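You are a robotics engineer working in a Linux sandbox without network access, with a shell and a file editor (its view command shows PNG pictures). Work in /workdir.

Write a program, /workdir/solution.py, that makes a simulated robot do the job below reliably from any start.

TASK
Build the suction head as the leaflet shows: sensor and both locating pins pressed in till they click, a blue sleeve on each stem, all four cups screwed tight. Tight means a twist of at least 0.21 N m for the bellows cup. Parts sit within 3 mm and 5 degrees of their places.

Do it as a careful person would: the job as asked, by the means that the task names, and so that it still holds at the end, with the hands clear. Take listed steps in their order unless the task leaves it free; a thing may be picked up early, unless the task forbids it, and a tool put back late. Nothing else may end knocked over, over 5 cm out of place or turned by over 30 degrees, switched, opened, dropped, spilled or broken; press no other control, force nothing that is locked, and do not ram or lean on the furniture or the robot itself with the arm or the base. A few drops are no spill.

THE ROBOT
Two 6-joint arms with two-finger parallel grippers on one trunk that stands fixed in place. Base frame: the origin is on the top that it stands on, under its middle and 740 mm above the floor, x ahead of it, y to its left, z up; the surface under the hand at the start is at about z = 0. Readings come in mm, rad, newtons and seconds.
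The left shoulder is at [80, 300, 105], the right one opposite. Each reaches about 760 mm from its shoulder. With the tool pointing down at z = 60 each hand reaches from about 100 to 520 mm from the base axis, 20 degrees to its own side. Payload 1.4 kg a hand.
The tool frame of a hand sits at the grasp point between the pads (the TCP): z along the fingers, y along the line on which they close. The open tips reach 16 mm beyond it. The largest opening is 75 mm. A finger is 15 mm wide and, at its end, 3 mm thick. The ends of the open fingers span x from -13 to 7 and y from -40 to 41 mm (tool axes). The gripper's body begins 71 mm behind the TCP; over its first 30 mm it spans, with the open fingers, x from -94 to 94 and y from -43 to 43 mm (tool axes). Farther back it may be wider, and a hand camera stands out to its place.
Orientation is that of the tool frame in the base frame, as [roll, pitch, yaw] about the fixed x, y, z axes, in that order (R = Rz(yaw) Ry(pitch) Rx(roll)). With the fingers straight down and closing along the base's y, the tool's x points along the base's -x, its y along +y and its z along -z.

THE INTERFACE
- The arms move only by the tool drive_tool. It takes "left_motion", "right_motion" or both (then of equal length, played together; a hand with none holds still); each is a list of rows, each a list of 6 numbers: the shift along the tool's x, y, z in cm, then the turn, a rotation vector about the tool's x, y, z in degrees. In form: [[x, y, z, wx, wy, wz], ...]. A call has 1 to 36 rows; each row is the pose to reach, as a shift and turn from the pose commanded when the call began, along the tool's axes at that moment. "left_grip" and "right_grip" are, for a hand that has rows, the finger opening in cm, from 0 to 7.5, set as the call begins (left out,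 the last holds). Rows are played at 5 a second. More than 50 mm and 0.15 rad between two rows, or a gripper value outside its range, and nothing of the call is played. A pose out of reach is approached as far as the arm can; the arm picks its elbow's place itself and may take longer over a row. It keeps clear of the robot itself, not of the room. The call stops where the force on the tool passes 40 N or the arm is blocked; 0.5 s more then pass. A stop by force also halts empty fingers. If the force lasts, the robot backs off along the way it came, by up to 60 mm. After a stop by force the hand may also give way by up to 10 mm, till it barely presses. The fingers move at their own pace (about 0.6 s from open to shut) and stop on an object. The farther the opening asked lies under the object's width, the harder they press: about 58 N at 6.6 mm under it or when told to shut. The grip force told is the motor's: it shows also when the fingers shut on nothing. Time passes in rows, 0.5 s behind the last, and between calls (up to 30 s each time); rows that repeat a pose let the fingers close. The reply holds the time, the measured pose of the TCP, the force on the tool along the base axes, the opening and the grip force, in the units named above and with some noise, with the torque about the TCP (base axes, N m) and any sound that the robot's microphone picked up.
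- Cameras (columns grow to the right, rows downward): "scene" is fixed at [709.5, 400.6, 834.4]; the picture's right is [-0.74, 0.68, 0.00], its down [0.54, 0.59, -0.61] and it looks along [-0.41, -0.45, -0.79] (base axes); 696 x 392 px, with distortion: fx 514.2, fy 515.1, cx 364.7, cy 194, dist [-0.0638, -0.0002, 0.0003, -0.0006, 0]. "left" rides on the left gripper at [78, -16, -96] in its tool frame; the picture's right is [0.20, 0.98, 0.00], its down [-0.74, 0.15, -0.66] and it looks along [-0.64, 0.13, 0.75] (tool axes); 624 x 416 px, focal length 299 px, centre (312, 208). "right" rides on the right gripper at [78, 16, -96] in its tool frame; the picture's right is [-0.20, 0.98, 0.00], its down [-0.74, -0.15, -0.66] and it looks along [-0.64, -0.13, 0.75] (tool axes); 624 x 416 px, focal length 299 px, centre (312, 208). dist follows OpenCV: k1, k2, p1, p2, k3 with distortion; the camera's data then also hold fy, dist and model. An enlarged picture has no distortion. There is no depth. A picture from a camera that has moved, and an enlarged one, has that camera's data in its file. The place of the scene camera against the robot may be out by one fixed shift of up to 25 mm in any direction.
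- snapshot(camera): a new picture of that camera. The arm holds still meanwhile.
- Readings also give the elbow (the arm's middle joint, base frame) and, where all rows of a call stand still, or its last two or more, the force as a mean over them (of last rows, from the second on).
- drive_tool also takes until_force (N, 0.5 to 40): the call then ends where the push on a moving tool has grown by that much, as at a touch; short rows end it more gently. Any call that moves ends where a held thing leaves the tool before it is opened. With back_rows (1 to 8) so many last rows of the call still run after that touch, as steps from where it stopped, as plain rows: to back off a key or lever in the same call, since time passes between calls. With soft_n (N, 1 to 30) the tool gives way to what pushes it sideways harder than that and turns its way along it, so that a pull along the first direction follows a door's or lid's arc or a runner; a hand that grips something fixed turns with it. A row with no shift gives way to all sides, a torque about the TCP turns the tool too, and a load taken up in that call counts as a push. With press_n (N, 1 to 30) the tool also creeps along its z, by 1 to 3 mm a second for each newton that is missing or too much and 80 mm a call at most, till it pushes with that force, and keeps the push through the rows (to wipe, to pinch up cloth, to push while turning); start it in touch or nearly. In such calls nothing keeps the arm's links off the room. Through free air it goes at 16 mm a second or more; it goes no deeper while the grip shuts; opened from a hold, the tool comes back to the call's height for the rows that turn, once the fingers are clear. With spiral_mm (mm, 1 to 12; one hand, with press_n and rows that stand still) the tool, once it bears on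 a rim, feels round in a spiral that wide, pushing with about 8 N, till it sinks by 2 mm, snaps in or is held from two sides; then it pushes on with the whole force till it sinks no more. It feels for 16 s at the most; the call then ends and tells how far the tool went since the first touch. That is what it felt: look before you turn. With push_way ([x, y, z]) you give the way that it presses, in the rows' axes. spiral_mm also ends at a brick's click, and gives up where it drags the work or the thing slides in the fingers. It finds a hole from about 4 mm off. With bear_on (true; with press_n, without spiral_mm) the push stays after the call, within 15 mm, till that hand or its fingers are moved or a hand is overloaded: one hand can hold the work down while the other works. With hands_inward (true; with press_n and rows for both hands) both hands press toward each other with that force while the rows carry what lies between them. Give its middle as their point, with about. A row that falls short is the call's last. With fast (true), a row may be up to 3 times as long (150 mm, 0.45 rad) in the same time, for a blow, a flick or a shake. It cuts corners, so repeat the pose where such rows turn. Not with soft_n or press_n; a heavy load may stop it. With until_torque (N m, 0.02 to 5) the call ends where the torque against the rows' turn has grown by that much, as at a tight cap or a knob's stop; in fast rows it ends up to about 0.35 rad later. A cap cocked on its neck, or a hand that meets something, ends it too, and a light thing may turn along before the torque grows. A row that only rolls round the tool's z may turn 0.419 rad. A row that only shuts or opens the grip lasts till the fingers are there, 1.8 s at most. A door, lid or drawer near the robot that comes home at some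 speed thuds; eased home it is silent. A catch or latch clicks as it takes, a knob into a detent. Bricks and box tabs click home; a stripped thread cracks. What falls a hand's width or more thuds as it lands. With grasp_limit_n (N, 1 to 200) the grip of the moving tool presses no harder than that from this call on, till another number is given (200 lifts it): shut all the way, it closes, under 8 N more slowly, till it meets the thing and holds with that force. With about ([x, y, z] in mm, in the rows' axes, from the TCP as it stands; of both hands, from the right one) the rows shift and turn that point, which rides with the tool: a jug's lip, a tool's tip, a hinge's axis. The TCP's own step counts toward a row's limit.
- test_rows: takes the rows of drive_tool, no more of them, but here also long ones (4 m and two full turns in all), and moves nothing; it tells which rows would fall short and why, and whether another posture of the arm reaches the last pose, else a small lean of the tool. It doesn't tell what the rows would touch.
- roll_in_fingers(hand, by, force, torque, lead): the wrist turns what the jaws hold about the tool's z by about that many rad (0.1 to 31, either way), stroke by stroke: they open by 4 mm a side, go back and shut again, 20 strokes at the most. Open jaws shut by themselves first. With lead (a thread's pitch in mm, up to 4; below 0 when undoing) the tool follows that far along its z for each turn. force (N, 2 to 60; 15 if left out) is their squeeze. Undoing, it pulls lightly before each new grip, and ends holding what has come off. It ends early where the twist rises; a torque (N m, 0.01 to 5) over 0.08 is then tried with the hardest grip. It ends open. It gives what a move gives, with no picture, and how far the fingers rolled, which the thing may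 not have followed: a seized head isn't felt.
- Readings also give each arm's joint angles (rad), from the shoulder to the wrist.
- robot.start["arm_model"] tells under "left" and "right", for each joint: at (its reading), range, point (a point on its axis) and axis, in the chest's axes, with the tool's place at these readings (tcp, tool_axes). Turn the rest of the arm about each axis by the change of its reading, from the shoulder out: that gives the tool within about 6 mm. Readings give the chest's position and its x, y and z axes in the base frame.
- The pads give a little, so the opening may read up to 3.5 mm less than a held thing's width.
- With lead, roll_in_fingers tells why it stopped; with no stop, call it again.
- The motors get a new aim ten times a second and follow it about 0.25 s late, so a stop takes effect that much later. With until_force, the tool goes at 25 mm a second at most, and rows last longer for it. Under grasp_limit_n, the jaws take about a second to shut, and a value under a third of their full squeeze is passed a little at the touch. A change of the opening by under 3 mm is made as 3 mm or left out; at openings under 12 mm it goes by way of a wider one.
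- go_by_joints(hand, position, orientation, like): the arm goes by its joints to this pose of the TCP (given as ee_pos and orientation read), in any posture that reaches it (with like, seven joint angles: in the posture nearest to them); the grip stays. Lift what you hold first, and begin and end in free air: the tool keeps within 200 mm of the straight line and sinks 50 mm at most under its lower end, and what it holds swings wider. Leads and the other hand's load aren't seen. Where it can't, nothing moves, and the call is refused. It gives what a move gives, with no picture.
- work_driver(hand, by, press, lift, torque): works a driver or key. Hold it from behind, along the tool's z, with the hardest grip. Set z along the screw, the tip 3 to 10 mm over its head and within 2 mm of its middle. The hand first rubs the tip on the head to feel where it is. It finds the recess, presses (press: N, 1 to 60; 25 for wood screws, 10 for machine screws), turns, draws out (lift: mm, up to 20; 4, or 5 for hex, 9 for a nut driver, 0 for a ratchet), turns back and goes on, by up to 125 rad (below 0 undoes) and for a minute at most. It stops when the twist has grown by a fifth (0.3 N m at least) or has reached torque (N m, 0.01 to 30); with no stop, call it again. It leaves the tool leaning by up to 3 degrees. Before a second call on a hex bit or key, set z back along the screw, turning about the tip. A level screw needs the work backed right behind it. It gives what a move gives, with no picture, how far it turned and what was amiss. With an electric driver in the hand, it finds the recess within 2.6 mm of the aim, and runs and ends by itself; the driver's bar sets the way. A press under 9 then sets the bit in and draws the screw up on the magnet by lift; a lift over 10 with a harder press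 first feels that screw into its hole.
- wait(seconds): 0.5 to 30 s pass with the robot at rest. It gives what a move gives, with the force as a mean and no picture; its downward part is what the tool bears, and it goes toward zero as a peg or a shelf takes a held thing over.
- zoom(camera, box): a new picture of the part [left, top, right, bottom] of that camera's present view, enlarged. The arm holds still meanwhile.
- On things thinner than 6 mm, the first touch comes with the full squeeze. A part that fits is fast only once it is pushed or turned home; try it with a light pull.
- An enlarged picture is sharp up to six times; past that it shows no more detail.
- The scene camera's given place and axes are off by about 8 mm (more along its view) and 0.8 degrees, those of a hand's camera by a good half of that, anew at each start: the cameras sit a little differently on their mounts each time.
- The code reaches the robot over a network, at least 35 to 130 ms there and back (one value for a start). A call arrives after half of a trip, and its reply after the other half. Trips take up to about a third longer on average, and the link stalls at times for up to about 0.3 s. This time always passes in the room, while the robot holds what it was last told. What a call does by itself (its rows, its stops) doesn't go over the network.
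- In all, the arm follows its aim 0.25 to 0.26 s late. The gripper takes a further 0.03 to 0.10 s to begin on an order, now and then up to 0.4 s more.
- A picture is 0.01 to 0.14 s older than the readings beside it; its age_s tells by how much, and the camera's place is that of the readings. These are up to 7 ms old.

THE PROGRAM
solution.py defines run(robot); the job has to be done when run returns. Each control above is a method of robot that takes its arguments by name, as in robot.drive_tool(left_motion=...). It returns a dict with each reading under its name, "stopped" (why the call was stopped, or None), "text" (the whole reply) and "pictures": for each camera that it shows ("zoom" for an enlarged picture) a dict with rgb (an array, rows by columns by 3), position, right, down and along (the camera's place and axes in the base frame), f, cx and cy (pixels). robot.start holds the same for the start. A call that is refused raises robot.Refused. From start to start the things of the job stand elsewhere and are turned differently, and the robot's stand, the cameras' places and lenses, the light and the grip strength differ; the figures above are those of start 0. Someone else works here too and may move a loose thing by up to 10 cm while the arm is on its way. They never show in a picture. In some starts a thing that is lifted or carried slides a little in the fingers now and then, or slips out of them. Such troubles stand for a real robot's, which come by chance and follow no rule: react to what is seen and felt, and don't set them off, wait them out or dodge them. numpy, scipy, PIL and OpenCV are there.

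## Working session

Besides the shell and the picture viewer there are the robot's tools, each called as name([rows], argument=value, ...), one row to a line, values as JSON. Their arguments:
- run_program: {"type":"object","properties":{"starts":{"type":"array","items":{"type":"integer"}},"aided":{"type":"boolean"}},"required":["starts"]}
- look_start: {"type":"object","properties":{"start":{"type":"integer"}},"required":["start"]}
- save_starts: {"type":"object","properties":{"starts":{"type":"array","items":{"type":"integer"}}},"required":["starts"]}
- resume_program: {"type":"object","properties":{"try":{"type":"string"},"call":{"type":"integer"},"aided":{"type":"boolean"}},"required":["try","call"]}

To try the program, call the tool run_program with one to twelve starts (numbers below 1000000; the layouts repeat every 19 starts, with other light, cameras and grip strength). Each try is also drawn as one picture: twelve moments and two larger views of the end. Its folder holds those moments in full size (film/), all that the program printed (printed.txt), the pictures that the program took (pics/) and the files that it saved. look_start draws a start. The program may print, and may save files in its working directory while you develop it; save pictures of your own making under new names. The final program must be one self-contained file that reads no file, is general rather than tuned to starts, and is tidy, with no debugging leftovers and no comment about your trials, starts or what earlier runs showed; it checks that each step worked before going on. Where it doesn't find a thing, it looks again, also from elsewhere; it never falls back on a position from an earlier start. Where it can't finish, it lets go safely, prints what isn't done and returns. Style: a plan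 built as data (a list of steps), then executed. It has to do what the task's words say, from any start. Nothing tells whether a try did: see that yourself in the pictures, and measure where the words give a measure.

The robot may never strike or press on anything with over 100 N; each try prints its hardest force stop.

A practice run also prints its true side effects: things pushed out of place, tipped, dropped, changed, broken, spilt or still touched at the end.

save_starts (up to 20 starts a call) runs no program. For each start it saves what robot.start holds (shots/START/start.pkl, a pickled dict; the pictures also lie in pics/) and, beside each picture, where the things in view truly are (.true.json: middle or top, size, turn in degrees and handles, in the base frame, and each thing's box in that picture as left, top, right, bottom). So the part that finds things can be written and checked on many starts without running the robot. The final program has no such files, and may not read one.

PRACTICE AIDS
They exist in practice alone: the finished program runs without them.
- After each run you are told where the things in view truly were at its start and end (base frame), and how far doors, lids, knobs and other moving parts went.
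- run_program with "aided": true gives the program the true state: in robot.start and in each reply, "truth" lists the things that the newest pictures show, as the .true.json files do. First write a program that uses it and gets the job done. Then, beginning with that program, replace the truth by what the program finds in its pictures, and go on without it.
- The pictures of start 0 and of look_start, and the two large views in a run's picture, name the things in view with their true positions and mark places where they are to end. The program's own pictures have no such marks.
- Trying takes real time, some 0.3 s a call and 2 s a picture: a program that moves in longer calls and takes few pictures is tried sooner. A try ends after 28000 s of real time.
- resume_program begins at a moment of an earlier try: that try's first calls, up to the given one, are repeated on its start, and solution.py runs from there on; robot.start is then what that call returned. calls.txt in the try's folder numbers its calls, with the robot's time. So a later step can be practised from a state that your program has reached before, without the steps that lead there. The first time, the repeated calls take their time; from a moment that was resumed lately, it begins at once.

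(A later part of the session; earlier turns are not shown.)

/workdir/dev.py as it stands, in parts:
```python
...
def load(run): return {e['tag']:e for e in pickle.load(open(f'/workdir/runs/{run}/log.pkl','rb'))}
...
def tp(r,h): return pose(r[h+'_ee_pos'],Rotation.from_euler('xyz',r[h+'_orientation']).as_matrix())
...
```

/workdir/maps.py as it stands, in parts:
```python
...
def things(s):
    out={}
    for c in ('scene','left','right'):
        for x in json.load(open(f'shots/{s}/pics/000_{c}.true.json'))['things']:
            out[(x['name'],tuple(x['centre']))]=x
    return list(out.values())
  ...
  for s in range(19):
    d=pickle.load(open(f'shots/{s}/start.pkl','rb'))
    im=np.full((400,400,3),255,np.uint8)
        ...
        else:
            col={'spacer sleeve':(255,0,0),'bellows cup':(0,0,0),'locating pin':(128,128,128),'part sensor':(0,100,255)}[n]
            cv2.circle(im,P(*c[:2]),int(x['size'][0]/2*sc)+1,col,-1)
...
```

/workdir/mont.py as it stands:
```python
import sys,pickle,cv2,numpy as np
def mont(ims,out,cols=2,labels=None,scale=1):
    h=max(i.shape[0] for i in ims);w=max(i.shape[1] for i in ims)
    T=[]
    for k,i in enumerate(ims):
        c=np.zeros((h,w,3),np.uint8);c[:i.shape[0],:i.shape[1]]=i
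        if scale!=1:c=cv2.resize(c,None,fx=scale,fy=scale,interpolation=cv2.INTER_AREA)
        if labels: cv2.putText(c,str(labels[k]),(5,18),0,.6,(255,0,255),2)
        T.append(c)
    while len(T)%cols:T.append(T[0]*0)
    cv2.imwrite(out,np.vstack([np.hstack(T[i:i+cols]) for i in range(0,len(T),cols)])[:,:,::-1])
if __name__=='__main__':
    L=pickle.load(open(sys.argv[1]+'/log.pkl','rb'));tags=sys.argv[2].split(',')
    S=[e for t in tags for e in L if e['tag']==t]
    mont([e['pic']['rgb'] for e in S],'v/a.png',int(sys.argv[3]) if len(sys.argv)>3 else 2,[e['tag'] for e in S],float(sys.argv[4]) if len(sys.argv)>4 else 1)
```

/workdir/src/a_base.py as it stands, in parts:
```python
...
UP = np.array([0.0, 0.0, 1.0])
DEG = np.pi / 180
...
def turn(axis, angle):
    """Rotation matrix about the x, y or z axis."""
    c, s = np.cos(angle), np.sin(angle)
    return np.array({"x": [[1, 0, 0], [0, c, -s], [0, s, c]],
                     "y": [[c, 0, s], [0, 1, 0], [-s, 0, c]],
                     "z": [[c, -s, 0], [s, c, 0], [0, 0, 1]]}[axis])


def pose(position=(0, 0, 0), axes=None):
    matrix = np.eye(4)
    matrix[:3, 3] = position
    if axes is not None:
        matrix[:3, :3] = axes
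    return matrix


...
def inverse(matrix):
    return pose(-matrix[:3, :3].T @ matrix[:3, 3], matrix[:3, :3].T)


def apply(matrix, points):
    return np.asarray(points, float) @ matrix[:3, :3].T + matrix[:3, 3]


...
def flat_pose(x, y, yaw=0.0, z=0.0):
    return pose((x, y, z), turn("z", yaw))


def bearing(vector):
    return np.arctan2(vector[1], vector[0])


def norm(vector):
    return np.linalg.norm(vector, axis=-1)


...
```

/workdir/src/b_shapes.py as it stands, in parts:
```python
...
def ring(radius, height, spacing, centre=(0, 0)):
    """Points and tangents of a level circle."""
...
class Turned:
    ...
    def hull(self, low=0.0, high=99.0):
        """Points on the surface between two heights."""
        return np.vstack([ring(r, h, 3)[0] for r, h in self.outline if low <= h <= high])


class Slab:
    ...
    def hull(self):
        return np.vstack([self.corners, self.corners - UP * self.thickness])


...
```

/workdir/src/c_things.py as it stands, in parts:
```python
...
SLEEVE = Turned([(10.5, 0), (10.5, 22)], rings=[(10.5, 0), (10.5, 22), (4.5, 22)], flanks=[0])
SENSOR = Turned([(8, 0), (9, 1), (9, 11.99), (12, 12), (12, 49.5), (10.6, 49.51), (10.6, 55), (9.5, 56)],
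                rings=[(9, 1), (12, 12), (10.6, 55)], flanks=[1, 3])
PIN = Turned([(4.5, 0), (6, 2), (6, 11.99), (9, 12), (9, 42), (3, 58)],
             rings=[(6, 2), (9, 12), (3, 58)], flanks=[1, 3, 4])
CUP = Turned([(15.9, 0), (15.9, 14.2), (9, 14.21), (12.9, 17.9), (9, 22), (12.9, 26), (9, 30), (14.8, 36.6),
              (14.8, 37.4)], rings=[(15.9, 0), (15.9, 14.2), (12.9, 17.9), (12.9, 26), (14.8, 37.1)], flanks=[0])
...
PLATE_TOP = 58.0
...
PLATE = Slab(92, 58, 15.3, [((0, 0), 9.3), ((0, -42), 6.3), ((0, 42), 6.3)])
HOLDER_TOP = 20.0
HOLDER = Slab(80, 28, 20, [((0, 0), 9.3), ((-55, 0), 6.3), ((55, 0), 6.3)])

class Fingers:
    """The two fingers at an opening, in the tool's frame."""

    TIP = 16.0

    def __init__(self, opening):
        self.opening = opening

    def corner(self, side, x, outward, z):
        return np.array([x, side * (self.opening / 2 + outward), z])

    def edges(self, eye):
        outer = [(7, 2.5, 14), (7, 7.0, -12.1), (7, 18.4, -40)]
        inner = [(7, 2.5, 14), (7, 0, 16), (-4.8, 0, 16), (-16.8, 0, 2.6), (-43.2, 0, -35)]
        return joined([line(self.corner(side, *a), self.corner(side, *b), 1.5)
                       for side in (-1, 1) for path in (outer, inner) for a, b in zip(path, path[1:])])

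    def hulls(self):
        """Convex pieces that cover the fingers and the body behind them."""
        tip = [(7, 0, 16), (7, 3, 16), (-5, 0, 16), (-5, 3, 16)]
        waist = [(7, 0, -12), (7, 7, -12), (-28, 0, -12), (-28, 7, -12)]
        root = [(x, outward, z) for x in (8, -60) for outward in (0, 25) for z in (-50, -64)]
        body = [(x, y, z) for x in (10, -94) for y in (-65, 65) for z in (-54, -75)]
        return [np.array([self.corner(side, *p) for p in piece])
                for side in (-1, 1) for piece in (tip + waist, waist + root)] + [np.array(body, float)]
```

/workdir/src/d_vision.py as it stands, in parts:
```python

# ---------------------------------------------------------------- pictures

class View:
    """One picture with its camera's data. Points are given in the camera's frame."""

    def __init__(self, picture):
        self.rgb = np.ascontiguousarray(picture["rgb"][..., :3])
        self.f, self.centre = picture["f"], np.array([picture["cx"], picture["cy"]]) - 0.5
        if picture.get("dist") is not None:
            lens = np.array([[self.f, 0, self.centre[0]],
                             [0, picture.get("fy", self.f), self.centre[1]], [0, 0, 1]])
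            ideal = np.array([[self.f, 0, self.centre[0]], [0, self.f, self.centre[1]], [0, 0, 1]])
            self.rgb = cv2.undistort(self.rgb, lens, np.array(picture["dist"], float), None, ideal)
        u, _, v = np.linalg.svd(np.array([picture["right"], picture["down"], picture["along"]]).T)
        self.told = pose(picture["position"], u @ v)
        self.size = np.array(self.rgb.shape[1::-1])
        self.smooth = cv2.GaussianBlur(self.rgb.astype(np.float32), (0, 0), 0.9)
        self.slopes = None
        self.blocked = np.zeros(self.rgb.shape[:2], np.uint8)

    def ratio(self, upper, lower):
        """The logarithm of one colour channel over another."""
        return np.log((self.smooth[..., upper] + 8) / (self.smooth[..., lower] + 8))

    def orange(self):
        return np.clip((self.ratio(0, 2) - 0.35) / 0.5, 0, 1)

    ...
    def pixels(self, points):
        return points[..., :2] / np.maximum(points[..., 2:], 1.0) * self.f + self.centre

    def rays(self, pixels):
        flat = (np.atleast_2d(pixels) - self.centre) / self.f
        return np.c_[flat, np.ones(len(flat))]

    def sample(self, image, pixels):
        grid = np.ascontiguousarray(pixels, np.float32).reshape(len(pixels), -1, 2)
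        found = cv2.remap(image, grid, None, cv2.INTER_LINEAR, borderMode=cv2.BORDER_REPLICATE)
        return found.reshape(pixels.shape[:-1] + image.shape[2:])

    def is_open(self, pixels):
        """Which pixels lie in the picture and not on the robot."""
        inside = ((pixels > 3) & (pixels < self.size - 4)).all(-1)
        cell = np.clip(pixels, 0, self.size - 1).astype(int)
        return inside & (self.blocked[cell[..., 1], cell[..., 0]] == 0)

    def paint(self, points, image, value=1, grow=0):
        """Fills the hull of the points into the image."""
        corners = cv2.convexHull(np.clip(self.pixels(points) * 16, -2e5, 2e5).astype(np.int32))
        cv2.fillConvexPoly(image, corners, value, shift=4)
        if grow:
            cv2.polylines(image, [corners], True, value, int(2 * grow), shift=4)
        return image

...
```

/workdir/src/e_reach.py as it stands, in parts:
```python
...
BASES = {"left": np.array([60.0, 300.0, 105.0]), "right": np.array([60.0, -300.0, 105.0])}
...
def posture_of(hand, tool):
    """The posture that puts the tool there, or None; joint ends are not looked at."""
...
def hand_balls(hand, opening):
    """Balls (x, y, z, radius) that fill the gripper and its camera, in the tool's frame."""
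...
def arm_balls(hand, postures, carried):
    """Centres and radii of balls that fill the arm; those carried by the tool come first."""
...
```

View /workdir/v/a.png

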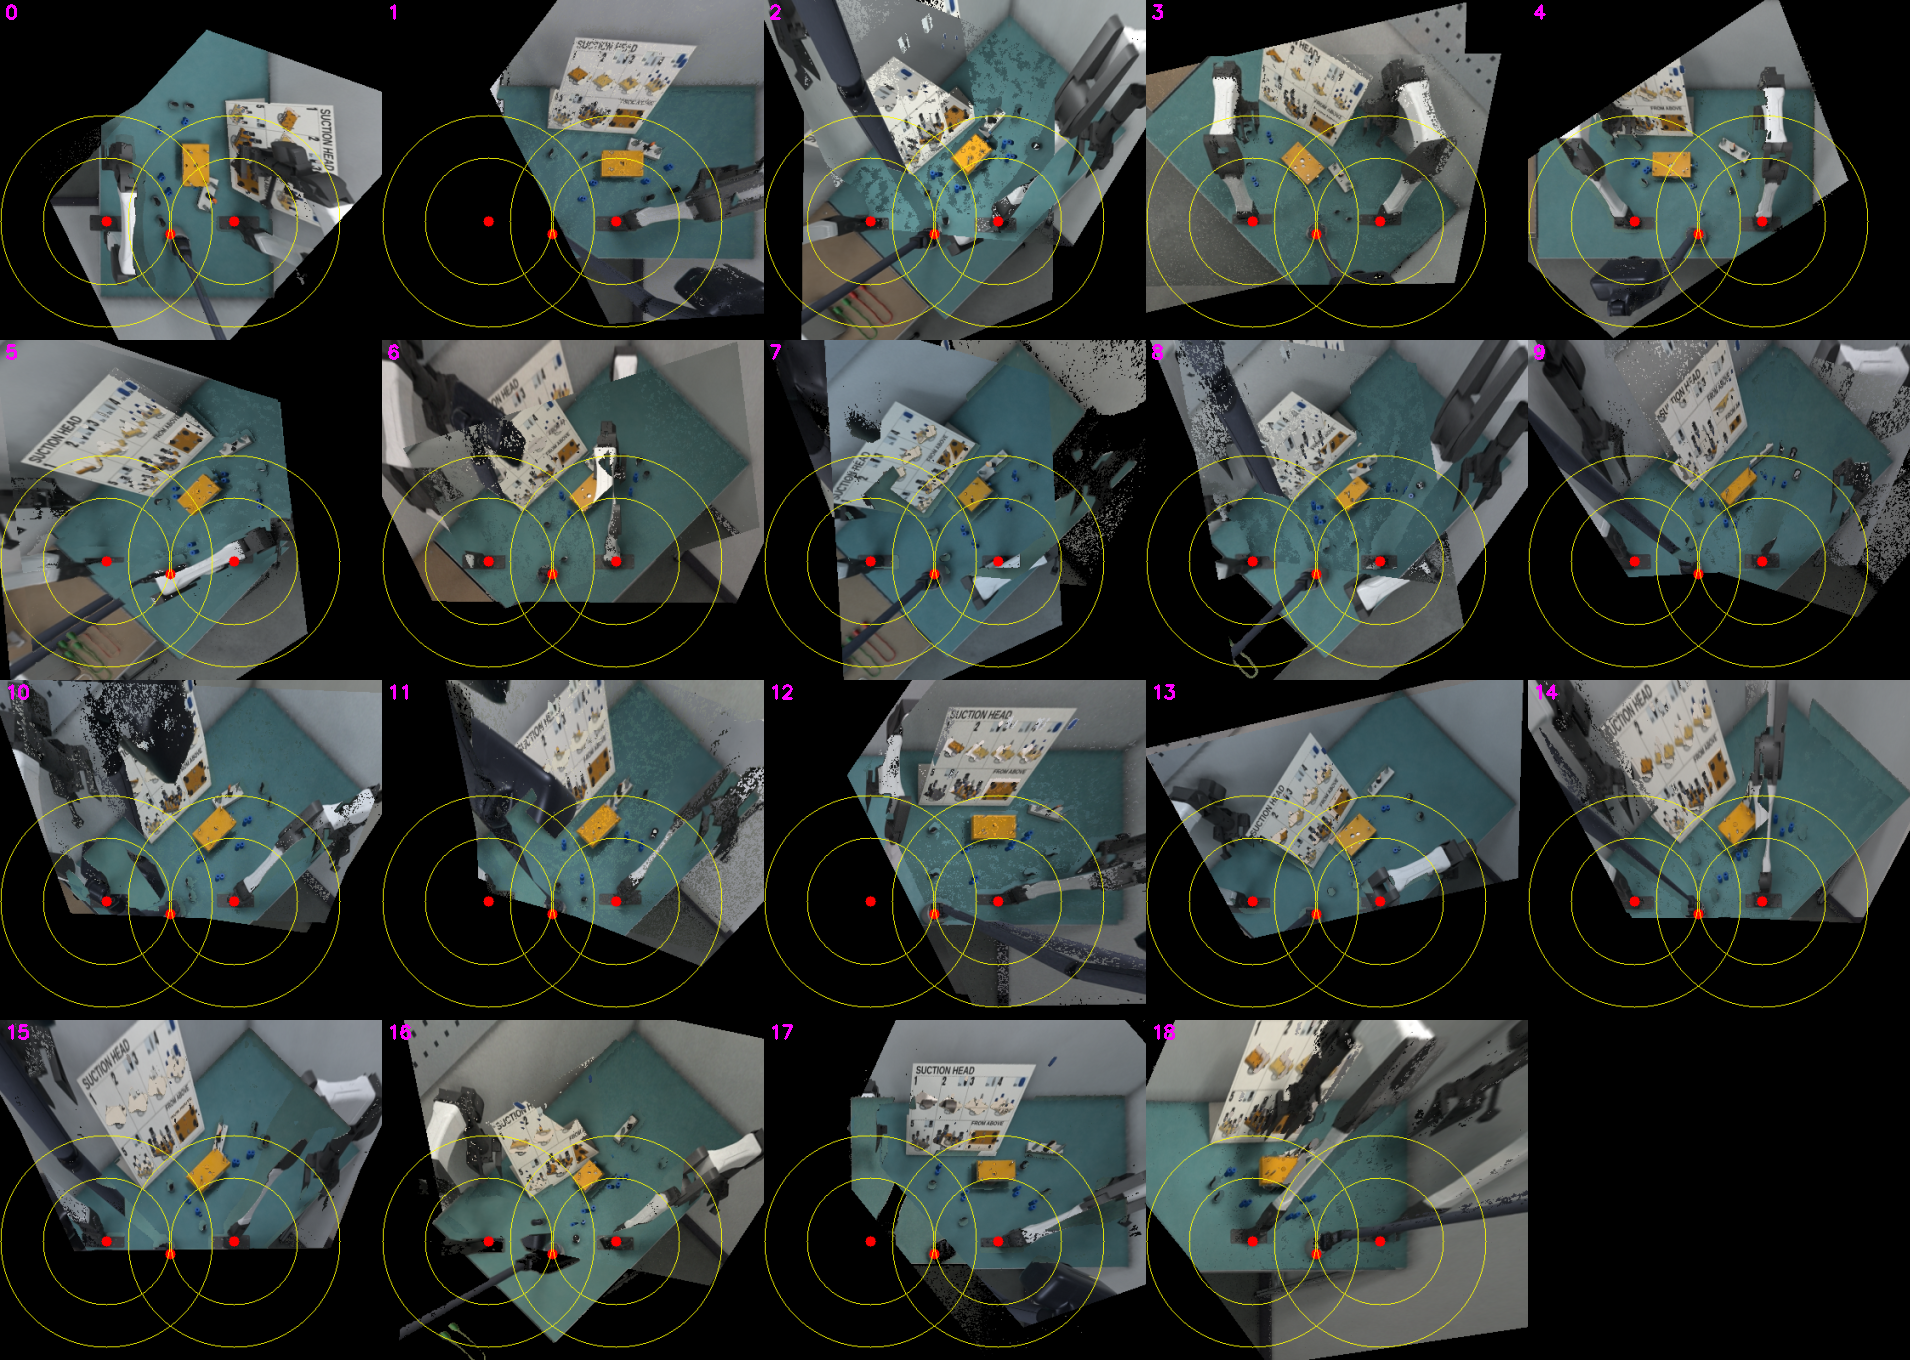

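```bash
cd /workdir && python - <<'E'
s=open('src/d_vision.py').read()
s=s.replace('''    """One picture with its camera's data. Points are given in the camera's frame."""
''','''    """One picture with its camera's data. Points are in the camera's frame unless named as room points."""
''')
s=s.replace('''        self.told = pose(picture["position"], u @ v)
''','''        self.told = self.camera = pose(picture["position"], u @ v)
''')
s=s.replace('''    def rays(self, pixels):
        flat = (np.atleast_2d(pixels) - self.centre) / self.f
        return np.c_[flat, np.ones(len(flat))]
''','''    def local(self, room_points):
        return apply(inverse(self.camera), room_points)
''')
open('src/d_vision.py','w').write(s)
s=open('src/c_things.py').read()
s=s.replace('''

class Fingers:''','''HOLDER_SLOTS = [-55.0, 0.0, 55.0]
BOARD = pose((0, -96.5, 0), turn("x", np.arctan2(265, 134.5)))
BOARD_SIZE = (420, 297)
DRAWINGS = [(-147, 198, 80, 34, 1.0), (-49, 198, 80, 34, 0.5), (49, 198, 80, 34, 0.5), (148, 198, 80, 34, 0.5),
            (-148, 42, 70, 30, 0.3), (-25, 55, 100, 40, 0.7), (121, 66, 126, 83, 1.0)]
LEAFLET_FACES = [((1, 0, 0), 210), ((-1, 0, 0), 210), ((0, -0.892, 0.452), 86), ((0, 0.976, 0.217), 94), (UP, 265)]
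LEAFLET_CORNERS = np.array([(x, y, z) for x in (-210, 210) for y, z in ((-96.5, 0), (38, 265), (96.5, 0))])


@dataclass(frozen=True)
class Kind:
    """A kind of part. Its foot meets its seat at the height mouth over the plate and ends at home."""
    name: str
    shape: Turned
    width: float
    hold: float
    mouth: float
    home: float


SENSORS = Kind("sensor", SENSOR, width=24, hold=28, mouth=0, home=-12)
PINS = Kind("locating pin", PIN, width=18, hold=27, mouth=0, home=-12)
SLEEVES = Kind("sleeve", SLEEVE, width=21, hold=11, mouth=30, home=0)
CUPS = Kind("cup", CUP, width=30, hold=8, mouth=30, home=22)


class Fingers:''')
open('src/c_things.py','w').write(s)
E
cat > src/f_bench.py <<'E'


# ---------------------------------------------------------------- finding things on the bench

MAST = np.array([(*point, 30) for point in np.linspace((0, 0, 70), (-148, 0, 555), 14)]
                + [(0, 0, 25, 48), (-148, 0, 610, 36), (-140, 0, 665, 50), (-95, 0, 668, 62)])


class Colours:
    """How much each pixel of a view looks like the mat and like the things on it, 0 to 1."""

    def __init__(self, view):
        green, blue = view.ratio(1, 0), view.ratio(2, 1)
        light = np.log(view.smooth + 8)
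        mat = (green > 0.2) & (blue < 0.25)
        mat = mat if mat.mean() > 0.01 else green >= np.median(green)
        green, blue, light = green / max(np.median(green[mat]), 0.25), blue - np.median(blue[mat]), \
            light - np.median(light[mat], 0)
        self.blue = np.clip((blue - 0.12) / 0.15, 0, 1) * np.clip(light[..., 2] / 0.2 + 2.5, 0, 1)
        self.mat = np.clip((green - 0.3) / 0.3, 0, 1) * (1 - self.blue)
        self.orange = view.orange()
        self.red = np.clip((view.ratio(2, 1) - view.ratio(1, 0) + 0.1) / 0.3, 0, 1) * self.orange
        plain = (1 - self.mat) * (1 - self.blue) * (1 - self.orange)
        self.pale = plain * np.clip(light[..., 0] / 0.4 - 1, 0, 1)
        self.dark = plain * np.clip(-light[..., 1] / 0.3, 0, 1)


def patch(half_x, half_y, z, step, hollow=None):
    """Points that fill a level rectangle, or its border of the width hollow."""
    xs, ys = (np.linspace(-h, h, 1 + int(2 * h / step)) for h in (half_x, half_y))
    points = np.array([(x, y, z) for x in xs for y in ys])
    return points if hollow is None else points[(np.abs(points[:, :2]) > np.array([half_x, half_y]) - hollow).any(1)]


def placings(view, marks, middle, span, step, yaws):
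    """Scores of a thing at the flat poses round the middle, as [yaw, x, y], with the steps in x and y.

    A mark is (feature picture, points of the thing, weight); hidden points count for nothing.
    """
    border = int(max(norm(points[:, :2]).max() for _, points, _ in marks) / step) + 1
    steps = np.arange(-int(span / step) - border, int(span / step) + border + 1) * step
    ground = np.stack(np.meshgrid(middle[0] + steps, middle[1] + steps, 0, indexing="ij"), -1)[:, :, 0]
    size = len(steps) - 2 * border
    scores, levels = np.zeros((len(yaws), size, size), np.float32), {}
    for feature, points, weight in marks:
        weights = np.broadcast_to(weight / len(points), len(points))
        for z in np.unique(points[:, 2]):
            if z not in levels:
                seen = view.local(ground + UP * z)
                levels[z] = view.pixels(seen), view.is_open(view.pixels(seen)) & (seen[..., 2] > 40)
            level, chosen = view.sample(np.float32(feature), levels[z][0]) * levels[z][1], points[:, 2] == z
            for score, yaw in zip(scores, yaws):
                cells = np.rint(points[chosen] @ turn("z", yaw).T / step).astype(int) + border
                for (i, j, _), share in zip(cells, weights[chosen]):
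                    score += np.float32(share) * level[i:i + size, j:j + size]
    return scores, steps[border:-border]


def best_placing(view, marks, middle, span, step, yaws):
    """The flat pose that scores best, refined on a finer grid, and its score."""
    for _ in range(2):
        scores, steps = placings(view, marks, middle, span, step, yaws)
        k, i, j = np.unravel_index(scores.argmax(), scores.shape)
        middle, yaw = (middle[0] + steps[i], middle[1] + steps[j]), yaws[k]
        span, step, yaws = 2 * step, step / 3, yaw + np.linspace(-6, 6, 9) * DEG
    return flat_pose(*middle, yaw), float(scores.max())


def score_at(view, marks, place):
    return float(placings(view, marks, place[:2, 3], 0, 2.0, [bearing(place[:, 0])])[0].max())


def plate_marks(colours):
    return [(colours.orange, patch(88, 54, PLATE_TOP, 13), 1.0),
            (colours.orange, patch(102, 68, PLATE_TOP - 6, 9, hollow=1), -0.6),
            (colours.pale + colours.mat, patch(88, 54, PLATE_TOP, 13), -1.0)]


def leaflet_marks(colours):
    points = patch(200, 138, 0, 17) + (0, BOARD_SIZE[1] / 2, 0)
    tint = sum(depth * ((np.abs(points[:, 0] - u) < width / 2) & (np.abs(points[:, 1] - v) < height / 2))
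               for u, v, width, height, depth in DRAWINGS)
    front = patch(200, 0, 0, 20) + (0, -108, 0)
    return [(colours.orange, apply(BOARD, points).round(3), 6 * (tint - 0.25)),
            (colours.mat, apply(BOARD, points).round(3), -2.0), (colours.mat, front, 0.15)]


def holder_marks(colours):
    top = patch(76, 24, HOLDER_TOP, 9)
    return [(colours.pale - colours.mat, top, 1.0),
            (colours.pale - 0.3 * colours.mat, patch(92, 40, HOLDER_TOP - 8, 9, hollow=1), -0.8)]


def part_marks(colours, kind):
    if kind is SLEEVES:
        body = np.vstack([ring(7, z, 5)[0] for z in (3, 11, 20)])
        return [(colours.blue - colours.mat, body, 1.0), (colours.blue, ring(32, 11, 10)[0], -1.0)]
    body = np.vstack([ring(r, z, 6)[0] for r, z in ((8, 20), (8, 28), (11, 36), (4, 36))])
    return [(colours.dark - colours.mat, body, 1.0), (colours.dark + 0.5 * colours.pale, ring(42, 24, 10)[0], -1.6)]
E
cat > t2.py <<'E'
from dev import *
from maps import things
import time
def paint_balls(view,balls,grow):
    for c,r in zip(view.local(balls[:,:3]),balls[:,3]):
        if c[2]>r: cv2.circle(view.blocked,tuple(np.clip(view.pixels(c),-9999,9999).astype(int).tolist()),int(view.f*(r+grow)/c[2]),1,-1)
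ims=[]
S=[int(a) for a in sys.argv[1:]] or range(38)
for s in S:
    d=pickle.load(open(f'shots/{s}/start.pkl','rb'));v=View(d['pictures']['scene']);t0=time.time();c=Colours(v)
    for h in BASES:
        C,R=arm_balls(h,posture_of(h,tp(d,h)),hand_balls(h,75));paint_balls(v,np.c_[C[0],R],6)
        v.paint(v.local(patch(38,102,0,70)+BASES[h]*[1,1,0]),v.blocked,1,2)
    paint_balls(v,MAST,4)
    P,ps=best_placing(v,plate_marks(c),(300,0),450,9,np.arange(0,180,6)*DEG)
    v.paint(v.local(apply(P@pose((0,0,58)),np.vstack([PLATE.hull(),PLATE.corners-UP*40]))),v.blocked,1,3)
    Lf,ls=best_placing(v,leaflet_marks(c),P[:2,3],450,12,np.arange(0,360,6)*DEG)
    v.paint(v.local(apply(Lf,LEAFLET_CORNERS)),v.blocked,1,2)
    H,hs=best_placing(v,holder_marks(c),P[:2,3],420,6,np.arange(0,180,7.5)*DEG)
    v.paint(v.local(apply(H@pose((0,0,20)),np.vstack([HOLDER.hull(),patch(66,10,46,20)]))),v.blocked,1,2)
    if P[:3,1]@(Lf-P)[:3,3]<0:P=P@flat_pose(0,0,np.pi)
    v.paint(v.local(apply(P,[(x,y,z) for x in(90,118) for y in(-8,8) for z in(42,58)])),v.blocked,1,2)
    T=things(s)+things((s+19)%38);out=[];found=[]
    for kind,nm in((SLEEVES,'spacer sleeve'),(CUPS,'bellows cup')):
        sc,st=placings(v,part_marks(c,kind),P[:2,3],520,3,[0]);sc=sc[0];pk=np.argwhere((sc==cv2.dilate(sc,np.ones((13,13))))&(sc>.2))
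        F=[]
        for i,j in sorted(pk,key=lambda p:-sc[p[0],p[1]]):
            p=P[:2,3]+st[[i,j]]
            if all(norm(p-q)>25 for q,_ in F):F.append((p,sc[i,j]))
        tr=np.array([t['centre'][:2] for t in T if t['name']==nm])
        out.append(' '.join(f"{w:.2f}{'' if norm(tr-p).min()<38 else '!'}" for p,w in F));found+=[(kind,p) for p,w in F]
    def err(n,M,per):
        t=[t for t in T if t['name']==n]
        return '-' if not t else f"{np.round(M[:2,3]-t[0]['centre'][:2])}{(bearing(M[:,0])/DEG-t[0]['yaw']+per/2)%per-per/2:.0f}"
    print(s,f"P {np.round(P[:2,3])}{bearing(P[:,0])/DEG:.0f} {ps:.2f} L {err('leaflet',Lf,360)} {ls:.2f} H {err('pin holder',H,180)} {hs:.2f} |",' | '.join(out),f'{time.time()-t0:.1f}s')
    im=(v.rgb*(1-.35*v.blocked[...,None])).astype(np.uint8)
    for pts in(apply(P@pose((0,0,58)),PLATE.corners),apply(H@pose((0,0,20)),HOLDER.corners),apply(Lf,LEAFLET_CORNERS[[0,1,4,3]])):cv2.polylines(im,[v.pixels(v.local(pts)).astype(np.int32)],True,(0,255,0))
    for k,p in found:cv2.circle(im,tuple(v.pixels(v.local(np.r_[p,15])).astype(int).tolist()),12,(255,255,0) if k is CUPS else(255,0,0))
    ims.append(im)
mont(ims[:12],'v/a.png',3,S)
E
python t2.py
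```

```text
0 P [351. -84.]-178 0.98 L [ -9. -23.]-0 0.38 H [ -8. -17.]-1 0.61 | 0.99 0.97 0.97 0.88 | 1.00 0.98 0.94 0.91 0.82! 0.76! 0.69! 0.69! 0.61! 0.58! 0.48! 0.41! 0.39! 0.32! 0.27! 0.24! 0.23! 0.21! 0.6s
1 P [ 306. -297.]-90 0.96 L - 0.55 H [-11.  -5.]-2 0.68 | 1.00 1.00 1.00 1.00 | 0.99 0.98 0.90 0.89! 0.82 0.79! 0.73! 0.73! 0.55! 0.48! 0.28! 0.5s
2 P [ 357. -216.]-45 0.99 L [  3. -20.]-1 0.59 H - 0.78 | 0.87 0.86 0.86 0.84 | 1.00 0.99 0.86 0.72! 0.55! 0.49! 0.39! 0.35! 0.33! 0.29! 0.22! 0.21! 0.21! 0.5s
3 P [300.  63.]-135 0.94 L [ 2. -9.]-0 0.59 H [-1.  0.]-0 0.77 | 0.98 0.95 0.94 0.83 | 0.99 0.97 0.96 0.95 0.89! 0.75! 0.73! 0.61! 0.40! 0.39! 0.22! 0.22! 0.5s
4 P [300. 114.]-90 0.94 L [-14.   7.]2 0.48 H [-16.  11.]0 0.90 | 0.98 0.97 0.96 0.45 | 0.98 0.98 0.98 0.91 0.77! 0.69! 0.62! 0.62! 0.55! 0.52! 0.52! 0.49! 0.47! 0.45! 0.43! 0.30! 0.30! 0.29! 0.25! 0.21! 0.5s
5 P [ 354. -189.]-45 0.98 L [-2. 18.]0 0.57 H - 0.80 | 0.86 0.79 0.53 | 0.98 0.97 0.77! 0.77 0.75! 0.68! 0.64! 0.63! 0.51! 0.41! 0.37! 0.35! 0.33! 0.32! 0.21! 0.5s
6 P [ 360. -174.]-45 0.97 L [ 1. 21.]4 0.52 H [-3. 25.]5 0.34 | 1.00 1.00 | 0.98 0.94 0.82! 0.81 0.73! 0.63! 0.58! 0.51! 0.48! 0.46! 0.35! 0.28! 0.28! 0.27! 0.26! 0.5s
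7 P [ 351. -219.]-44 0.92 L [ -3. -24.]0 0.51 H - 0.70 | 0.97 0.93 0.92 0.87 | 0.87! 0.86 0.82 0.57 0.53 0.51! 0.39! 0.36! 0.32! 0.29! 0.26! 0.5s
8 P [ 351. -168.]-44 0.96 L [-9. 28.]4 0.50 H - 0.52 | 1.00 1.00 0.98 0.48 | 0.94 0.94 0.90! 0.84! 0.79! 0.78! 0.72 0.71! 0.70! 0.70! 0.68! 0.67! 0.64! 0.62! 0.57! 0.52! 0.51! 0.50! 0.49! 0.46! 0.40! 0.28! 0.23! 0.22! 0.5s
9 P [ 363. -168.]-45 0.98 L [21. 27.]0 0.56 H - 0.68 | 1.00 0.99 0.74 | 0.96 0.92! 0.90 0.85! 0.84! 0.78! 0.78 0.69! 0.69! 0.65! 0.63! 0.62! 0.58! 0.53! 0.50! 0.47! 0.46! 0.44! 0.39! 0.23! 0.22! 0.5s
10 P [ 360. -210.]-45 0.97 L [ 13. -17.]0 0.55 H - 0.80 | 1.00 1.00 0.99 0.99 | 0.97 0.96 0.86! 0.85 0.80 0.75! 0.65! 0.59! 0.53! 0.49! 0.49! 0.43! 0.37! 0.34! 0.33! 0.32! 0.30! 0.22! 0.22! 0.5s
11 P [ 360. -213.]-45 0.96 L [ 10. -23.]2 0.51 H - 0.57 | 1.00 1.00 1.00 0.99 | 1.00 0.97 0.85 0.85! 0.82 0.79! 0.75! 0.73! 0.57! 0.56! 0.43! 0.31! 0.23! 0.23! 0.5s
12 P [ 363. -222.]-90 0.98 L - 0.52 H [-3. 20.]-0 0.61 | 0.78 0.68 0.67 0.35 | 0.98 0.86! 0.82! 0.81! 0.80 0.73! 0.64 0.62! 0.61 0.61! 0.54! 0.53! 0.48! 0.44! 0.44! 0.31! 0.20! 0.5s
13 P [ 357. -204.]-45 0.89 L [  8. -11.]-1 0.57 H - 0.90 | 1.00 1.00 0.88 0.78 | 0.99 0.98 0.98 0.97 0.79! 0.69! 0.56! 0.53! 0.46! 0.43! 0.43! 0.38! 0.37! 0.35! 0.30! 0.28! 0.28! 0.26! 0.25! 0.5s
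14 P [ 369. -201.]-44 0.86 L [ 26. -12.]1 0.59 H [  -9. -161.]-2 0.29 | 1.00 1.00 1.00 | 1.00 0.97! 0.96 0.90 0.85! 0.83! 0.82! 0.80! 0.67! 0.65! 0.63! 0.60! 0.60! 0.57! 0.55! 0.55! 0.49! 0.43! 0.27! 0.26! 0.26! 0.5s
15 P [ 345. -186.]-45 0.99 L [-8. 12.]0 0.59 H - 0.61 | 1.00 1.00 0.96 0.95 | 0.99 0.98 0.91 0.87 0.78! 0.65! 0.62! 0.61! 0.52! 0.40! 0.34! 0.31! 0.29! 0.28! 0.28! 0.27! 0.27! 0.23! 0.22! 0.5s
16 P [ 345. -198.]-45 0.97 L [-3. -6.]0 0.51 H - 0.78 | 1.00 0.99 0.99 0.96 | 0.99 0.88 0.87 0.76! 0.72 0.62! 0.59! 0.57! 0.43! 0.40! 0.36! 0.35! 0.33! 0.29! 0.27! 0.24! 0.21! 0.5s
17 P [ 348. -249.]-89 0.98 L [-14. -11.]0 0.59 H [-17.  -9.]1 0.84 | 1.00 1.00 1.00 0.99 | 0.99 0.98 0.95! 0.87 0.86 0.82! 0.75! 0.57! 0.52! 0.32! 0.29! 0.22! 0.22! 0.5s
18 P [342. 219.]-90 0.85 L [32.  9.]0 0.26 H [31.  4.]4 0.18 | 0.82 0.46 0.21 | 0.90 0.87! 0.87! 0.84 0.73 0.70! 0.70! 0.70! 0.68! 0.65! 0.63! 0.61! 0.61! 0.58! 0.57! 0.55! 0.51! 0.30! 0.5s
19 P [363. -93.]-178 0.98 L [-25. -60.]164 0.28 H [ 362. -134.]22 0.52 | 0.98 0.97 0.92 0.79 | 1.00 1.00 0.99 0.97 0.85! 0.84! 0.83! 0.77! 0.76! 0.76! 0.75! 0.73! 0.72! 0.68! 0.61! 0.60! 0.58! 0.57! 0.51! 0.50! 0.47! 0.39! 0.37! 0.30! 0.27! 0.24! 0.23! 0.5s
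20 P [ 312. -288.]-89 0.96 L - 0.59 H [-3.  0.]-2 0.69 | 1.00 1.00 0.99 0.98 | 0.99 0.99 0.92 0.90! 0.88 0.79! 0.75! 0.58! 0.57! 0.30! 0.27! 0.5s
21 P [ 333. -177.]-45 0.97 L [-13.  15.]1 0.52 H - 0.49 | 1.00 0.99 0.98 0.78 | 0.97 0.74! 0.73! 0.67! 0.61! 0.60! 0.56! 0.52! 0.48! 0.46 0.44! 0.38! 0.24! 0.23! 0.20! 0.5s
22 P [327.  69.]-136 0.93 L [33.  1.]-0 0.58 H [20.  2.]-2 0.94 | 1.00 1.00 0.94 0.58 | 0.97 0.93 0.90! 0.82! 0.79! 0.77! 0.76! 0.75! 0.70! 0.70! 0.60! 0.53! 0.52! 0.49! 0.43! 0.38! 0.34! 0.33! 0.30! 0.29! 0.25! 0.22! 0.5s
23 P [309.  99.]-92 0.97 L [ -1. -20.]-2 0.54 H [-15.  -6.]-2 0.86 | 0.96 0.96 0.95 0.64 | 0.98 0.98 0.98 0.98 0.90! 0.89! 0.72! 0.64! 0.54! 0.52! 0.48! 0.41! 0.36! 0.35! 0.34! 0.33! 0.30! 0.25! 0.24! 0.5s
24 P [ 387. -183.]-45 0.98 L [35. 20.]-1 0.57 H - 0.78 | 0.88 0.83 0.80 0.41 | 0.99 0.98 0.82 0.81! 0.77! 0.75! 0.74 0.72! 0.72! 0.71! 0.64! 0.60! 0.57! 0.57! 0.50! 0.48! 0.44! 0.43! 0.31! 0.23! 0.5s
25 P [ 354. -186.]-44 0.50 L [-5. 17.]0 0.61 H [139. 479.]-30 0.20 | 1.00 1.00 1.00 0.98 | 0.99 0.98 0.98 0.98 0.70! 0.69! 0.58! 0.46! 0.44! 0.42! 0.41! 0.38! 0.24! 0.21! 0.21! 0.5s
26 P [ 366. -201.]-45 0.97 L [12. -2.]0 0.58 H - 0.59 | 1.00 1.00 1.00 1.00 | 0.97 0.97 0.88 0.82 0.80! 0.67! 0.62! 0.61! 0.48! 0.36! 0.36! 0.35! 0.35! 0.32! 0.29! 0.26! 0.5s
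27 P [ 357. -207.]-45 0.96 L [-3. -3.]-1 0.57 H - 0.81 | 0.97 0.93 0.92 0.71 | 0.98 0.96 0.93 0.91 0.66! 0.46! 0.45! 0.43! 0.42! 0.34! 0.32! 0.32! 0.29! 0.28! 0.28! 0.27! 0.26! 0.5s
28 P [ 357. -213.]-46 0.98 L [  3. -14.]-1 0.59 H - 0.84 | 1.00 0.99 0.98 0.34 | 0.99 0.98 0.92 0.88 0.82! 0.79! 0.69! 0.68! 0.60! 0.59! 0.59! 0.56! 0.46! 0.44! 0.39! 0.30! 0.27! 0.23! 0.23! 0.5s
29 P [ 351. -189.]-45 0.97 L [-8.  0.]3 0.43 H - 0.63 | 1.00 1.00 0.97 0.96 | 0.99 0.95 0.75 0.74 0.72! 0.61! 0.54! 0.42! 0.36! 0.36! 0.28! 0.24! 0.22! 0.5s
30 P [ 375. -213.]-45 0.98 L [ 17. -11.]0 0.59 H - 0.53 | 1.00 1.00 0.90 | 0.97 0.93! 0.85! 0.83! 0.82! 0.81 0.70 0.70! 0.57! 0.57! 0.47! 0.43! 0.38! 0.37 0.31! 0.25! 0.21! 0.21! 0.20! 0.5s
31 P [ 387. -237.]-90 0.98 L - 0.57 H [23.  1.]-0 0.72 | 1.00 0.99 0.96 0.93 | 0.99 0.99 0.84! 0.79! 0.77! 0.73 0.71! 0.70 0.59! 0.56! 0.46! 0.41! 0.41! 0.35! 0.34! 0.33! 0.32! 0.31! 0.22! 0.5s
32 P [ 348. -180.]-45 0.90 L [-9. 21.]-1 0.50 H - 0.93 | 1.00 1.00 1.00 0.99 | 0.96 0.96 0.91 0.90 0.89! 0.54! 0.46! 0.41! 0.40 0.38! 0.34! 0.26! 0.25! 0.23! 0.23! 0.21! 0.21! 0.20! 0.5s
33 P [ 354. -180.]-45 0.90 L [-9. 25.]1 0.56 H [-174.  300.]-30 0.14 | 1.00 1.00 0.98 | 0.97 0.90 0.86 0.86! 0.75 0.63! 0.58! 0.57! 0.57! 0.54! 0.54! 0.43! 0.35! 0.34! 0.30! 0.25! 0.5s
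34 P [ 342. -171.]-44 0.94 L [ 1. 15.]-2 0.53 H - 0.50 | 1.00 1.00 0.93 0.86 | 0.95 0.93! 0.87 0.81 0.78! 0.75! 0.66! 0.63! 0.62! 0.60! 0.60! 0.57! 0.55! 0.45! 0.41! 0.40! 0.35! 0.33! 0.28! 0.5s
35 P [ 345. -171.]-45 0.93 L [-11.  29.]0 0.52 H - 0.85 | 0.91 0.89 0.89 | 1.00 1.00 0.88 0.80! 0.76! 0.74! 0.69! 0.69! 0.64! 0.54! 0.43! 0.43! 0.43! 0.39! 0.35! 0.34! 0.33! 0.32! 0.30! 0.29! 0.27! 0.25! 0.23! 0.22! 0.5s
36 P [ 369. -252.]-90 0.94 L [  7. -14.]0 0.56 H [  4. -12.]1 0.49 | 0.87 0.67 0.66 0.60 | 0.93 0.91 0.76 0.73! 0.58! 0.57 0.43! 0.34! 0.33! 0.30! 0.30! 0.28! 0.27! 0.27! 0.26! 0.24! 0.5s
37 P [336. 249.]-90 0.80 L [26. 27.]-1 0.28 H [-85. 236.]64 0.14 | 0.90 0.73 | 0.95 0.94 0.84! 0.81! 0.78! 0.78! 0.75! 0.75! 0.72! 0.70! 0.69! 0.68! 0.66! 0.60! 0.60! 0.57! 0.46! 0.44! 0.38! 0.5s
```

```bash
cd /workdir && python - <<'E'
s=open('src/f_bench.py').read()
a=s.index('def part_marks')
s=s[:a]+'''def part_marks(colours, kind):
    if kind is SLEEVES:
        body = np.vstack([ring(7, z, 5)[0] for z in (3, 11, 20)])
        return [(colours.blue - colours.mat, body, 1.0), (colours.blue, ring(32, 11, 10)[0], -1.0)]
    body = np.vstack([ring(r, z, 6)[0] for r, z in ((8, 20), (8, 28), (11, 36), (4, 36))])
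    return [(colours.dark - colours.mat, body, 1.0), (colours.mat - 1, ring(40, 22, 10)[0], 1.5),
            (colours.mat, ring(40, 22, 10)[0], 0.4)]
'''
open('src/f_bench.py','w').write(s)
s=open('t2.py').read()
s=s.replace("450,12,np.arange(0,360,6)*DEG)","450,12,[a for a in np.arange(0,360,6)*DEG if (P-v.camera)[:3,3]@turn('z',a)[:,1]>-100])").replace("(sc>.2)","(sc>.45)")
s=s.replace("""print(s,f"P {np.round(P[:2,3])}{bearing(P[:,0])/DEG:.0f} {ps:.2f} L {err('leaflet',Lf,360)} {ls:.2f} H {err('pin holder',H,180)} {hs:.2f} |",' | '.join(out),f'{time.time()-t0:.1f}s')""","""print(s,f"L {err('leaflet',Lf,360)} {ls:.2f}" if ls<.45 else '',out[1])""")
s=s.replace("mont(ims[:12],'v/a.png',3,S)","K=[0,5,12,14,18,19,21,24,30] if len(S)>12 else range(len(S));mont([ims[k] for k in K],'v/a.png',3,[S[k] for k in K])")
open('t2.py','w').write(s)
E
python t2.py
```

```text
0 L [ -9. -23.]-0 0.38 1.40 1.39 1.34 1.27 1.01! 0.96! 0.81! 0.70! 0.69! 0.60! 0.57! 0.48!
1  1.39 1.38 1.14 1.06 0.89! 0.87! 0.77! 0.76! 0.72!
2  1.39 1.38 1.26 0.74! 0.59! 0.54! 0.51!
3  1.37 1.26 1.24 1.06 0.99! 0.89! 0.72! 0.53!
4  1.38 1.33 1.30 1.20 0.84! 0.79! 0.74! 0.71! 0.66! 0.49!
5  1.38 1.37 1.17 0.86! 0.84! 0.81! 0.67! 0.58! 0.52! 0.48! 0.47!
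6  1.34 1.32 1.13 0.91! 0.81! 0.72! 0.70! 0.56! 0.52! 0.47! 0.45!
7  1.26 1.22 1.03! 1.01 0.93 0.58!
8  1.34 1.31 1.06 1.06! 0.86! 0.86! 0.85! 0.83! 0.81! 0.78! 0.78! 0.76! 0.73! 0.70! 0.68! 0.63! 0.59! 0.52!
9  1.30 1.22 1.03! 1.03! 1.01! 0.85! 0.85! 0.82! 0.82! 0.81! 0.79! 0.78 0.76! 0.76! 0.74! 0.69! 0.66!
10  1.37 1.36 1.25 1.20 0.95! 0.82! 0.80! 0.69! 0.68! 0.60! 0.55! 0.50! 0.50! 0.47!
11  1.40 1.37 1.21 1.07 0.96! 0.89! 0.80! 0.79! 0.69! 0.64! 0.58!
12  1.38 1.04! 1.04 0.99 0.95 0.94! 0.89! 0.74! 0.65! 0.61! 0.57! 0.52! 0.46!
13  1.39 1.38 1.38 1.28 0.70! 0.66! 0.60! 0.58! 0.54! 0.51!
14  1.40 1.37! 1.36 1.30 1.08! 0.97! 0.94! 0.88! 0.82! 0.74! 0.72! 0.60! 0.59! 0.49!
15  1.38 1.36 1.31 1.27 0.88! 0.81! 0.79! 0.77! 0.71! 0.49!
16  1.39 1.22 1.21 0.90 0.84! 0.77! 0.56! 0.54! 0.52!
17  1.39 1.38 1.26 1.09 0.98! 0.86! 0.67! 0.45!
18 L [32.  9.]0 0.26 1.30 1.24 1.02! 0.98 0.97! 0.84! 0.79! 0.78! 0.78! 0.78! 0.75! 0.73! 0.70! 0.70! 0.70! 0.68!
19 L [ 11. -32.]1 0.25 1.40 1.40 1.39 1.32 1.10! 1.07! 1.03! 0.94! 0.94! 0.84! 0.82! 0.81! 0.77! 0.75! 0.73! 0.72! 0.54!
20  1.39 1.39 1.18 1.12 0.86! 0.78! 0.77! 0.71! 0.62!
21  1.26 1.07! 0.94! 0.81! 0.78! 0.68! 0.67 0.66!
22  1.37 1.33 1.01! 0.87! 0.85! 0.83! 0.79! 0.78! 0.61! 0.61! 0.57! 0.55! 0.50! 0.47!
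23  1.38 1.35 1.32 1.29 1.05! 1.05! 0.78! 0.59! 0.58!
24  1.39 1.38 1.20 0.89! 0.87 0.82! 0.81! 0.79! 0.78! 0.78! 0.75! 0.72! 0.65! 0.51! 0.50! 0.50! 0.49! 0.48!
25  1.39 1.38 1.38 1.37 0.87! 0.85! 0.50!
26  1.37 1.37 1.21 1.12 0.92! 0.78! 0.61! 0.61! 0.58! 0.48!
27  1.38 1.36 1.33 1.31 0.60! 0.54! 0.48!
28  1.39 1.38 1.32 1.23 1.02! 0.85! 0.84! 0.78! 0.75! 0.73! 0.62! 0.51! 0.50! 0.46!
29 L [-8.  0.]3 0.43 1.39 1.36 1.14 1.13 0.81! 0.78! 0.76! 0.61!
30  1.37 1.28 1.08 1.01! 0.95! 0.87! 0.81! 0.71! 0.66! 0.47 0.46!
31  1.39 1.39 1.13 0.94! 0.93! 0.90 0.84! 0.83! 0.78! 0.64! 0.58! 0.58! 0.46!
32  1.36 1.36 1.31 1.18 1.05! 0.60! 0.54! 0.52! 0.52 0.51! 0.49!
33  1.37 1.30 1.26 1.15 0.79! 0.72! 0.67! 0.64! 0.52!
34  1.35 1.27 1.07! 0.98! 0.92 0.91! 0.91! 0.88! 0.81! 0.78! 0.76! 0.75! 0.47!
35  1.40 1.32 1.27 0.91! 0.87! 0.72! 0.71! 0.66! 0.63! 0.58! 0.54! 0.48! 0.47! 0.46! 0.45!
36  1.33 1.31 1.15 0.83! 0.73! 0.70
37 L [26. 27.]-1 0.28 1.35 1.34 1.02! 0.89! 0.87! 0.86! 0.85! 0.82! 0.81! 0.81! 0.79! 0.78! 0.71! 0.61! 0.57! 0.56! 0.48! 0.46!
```

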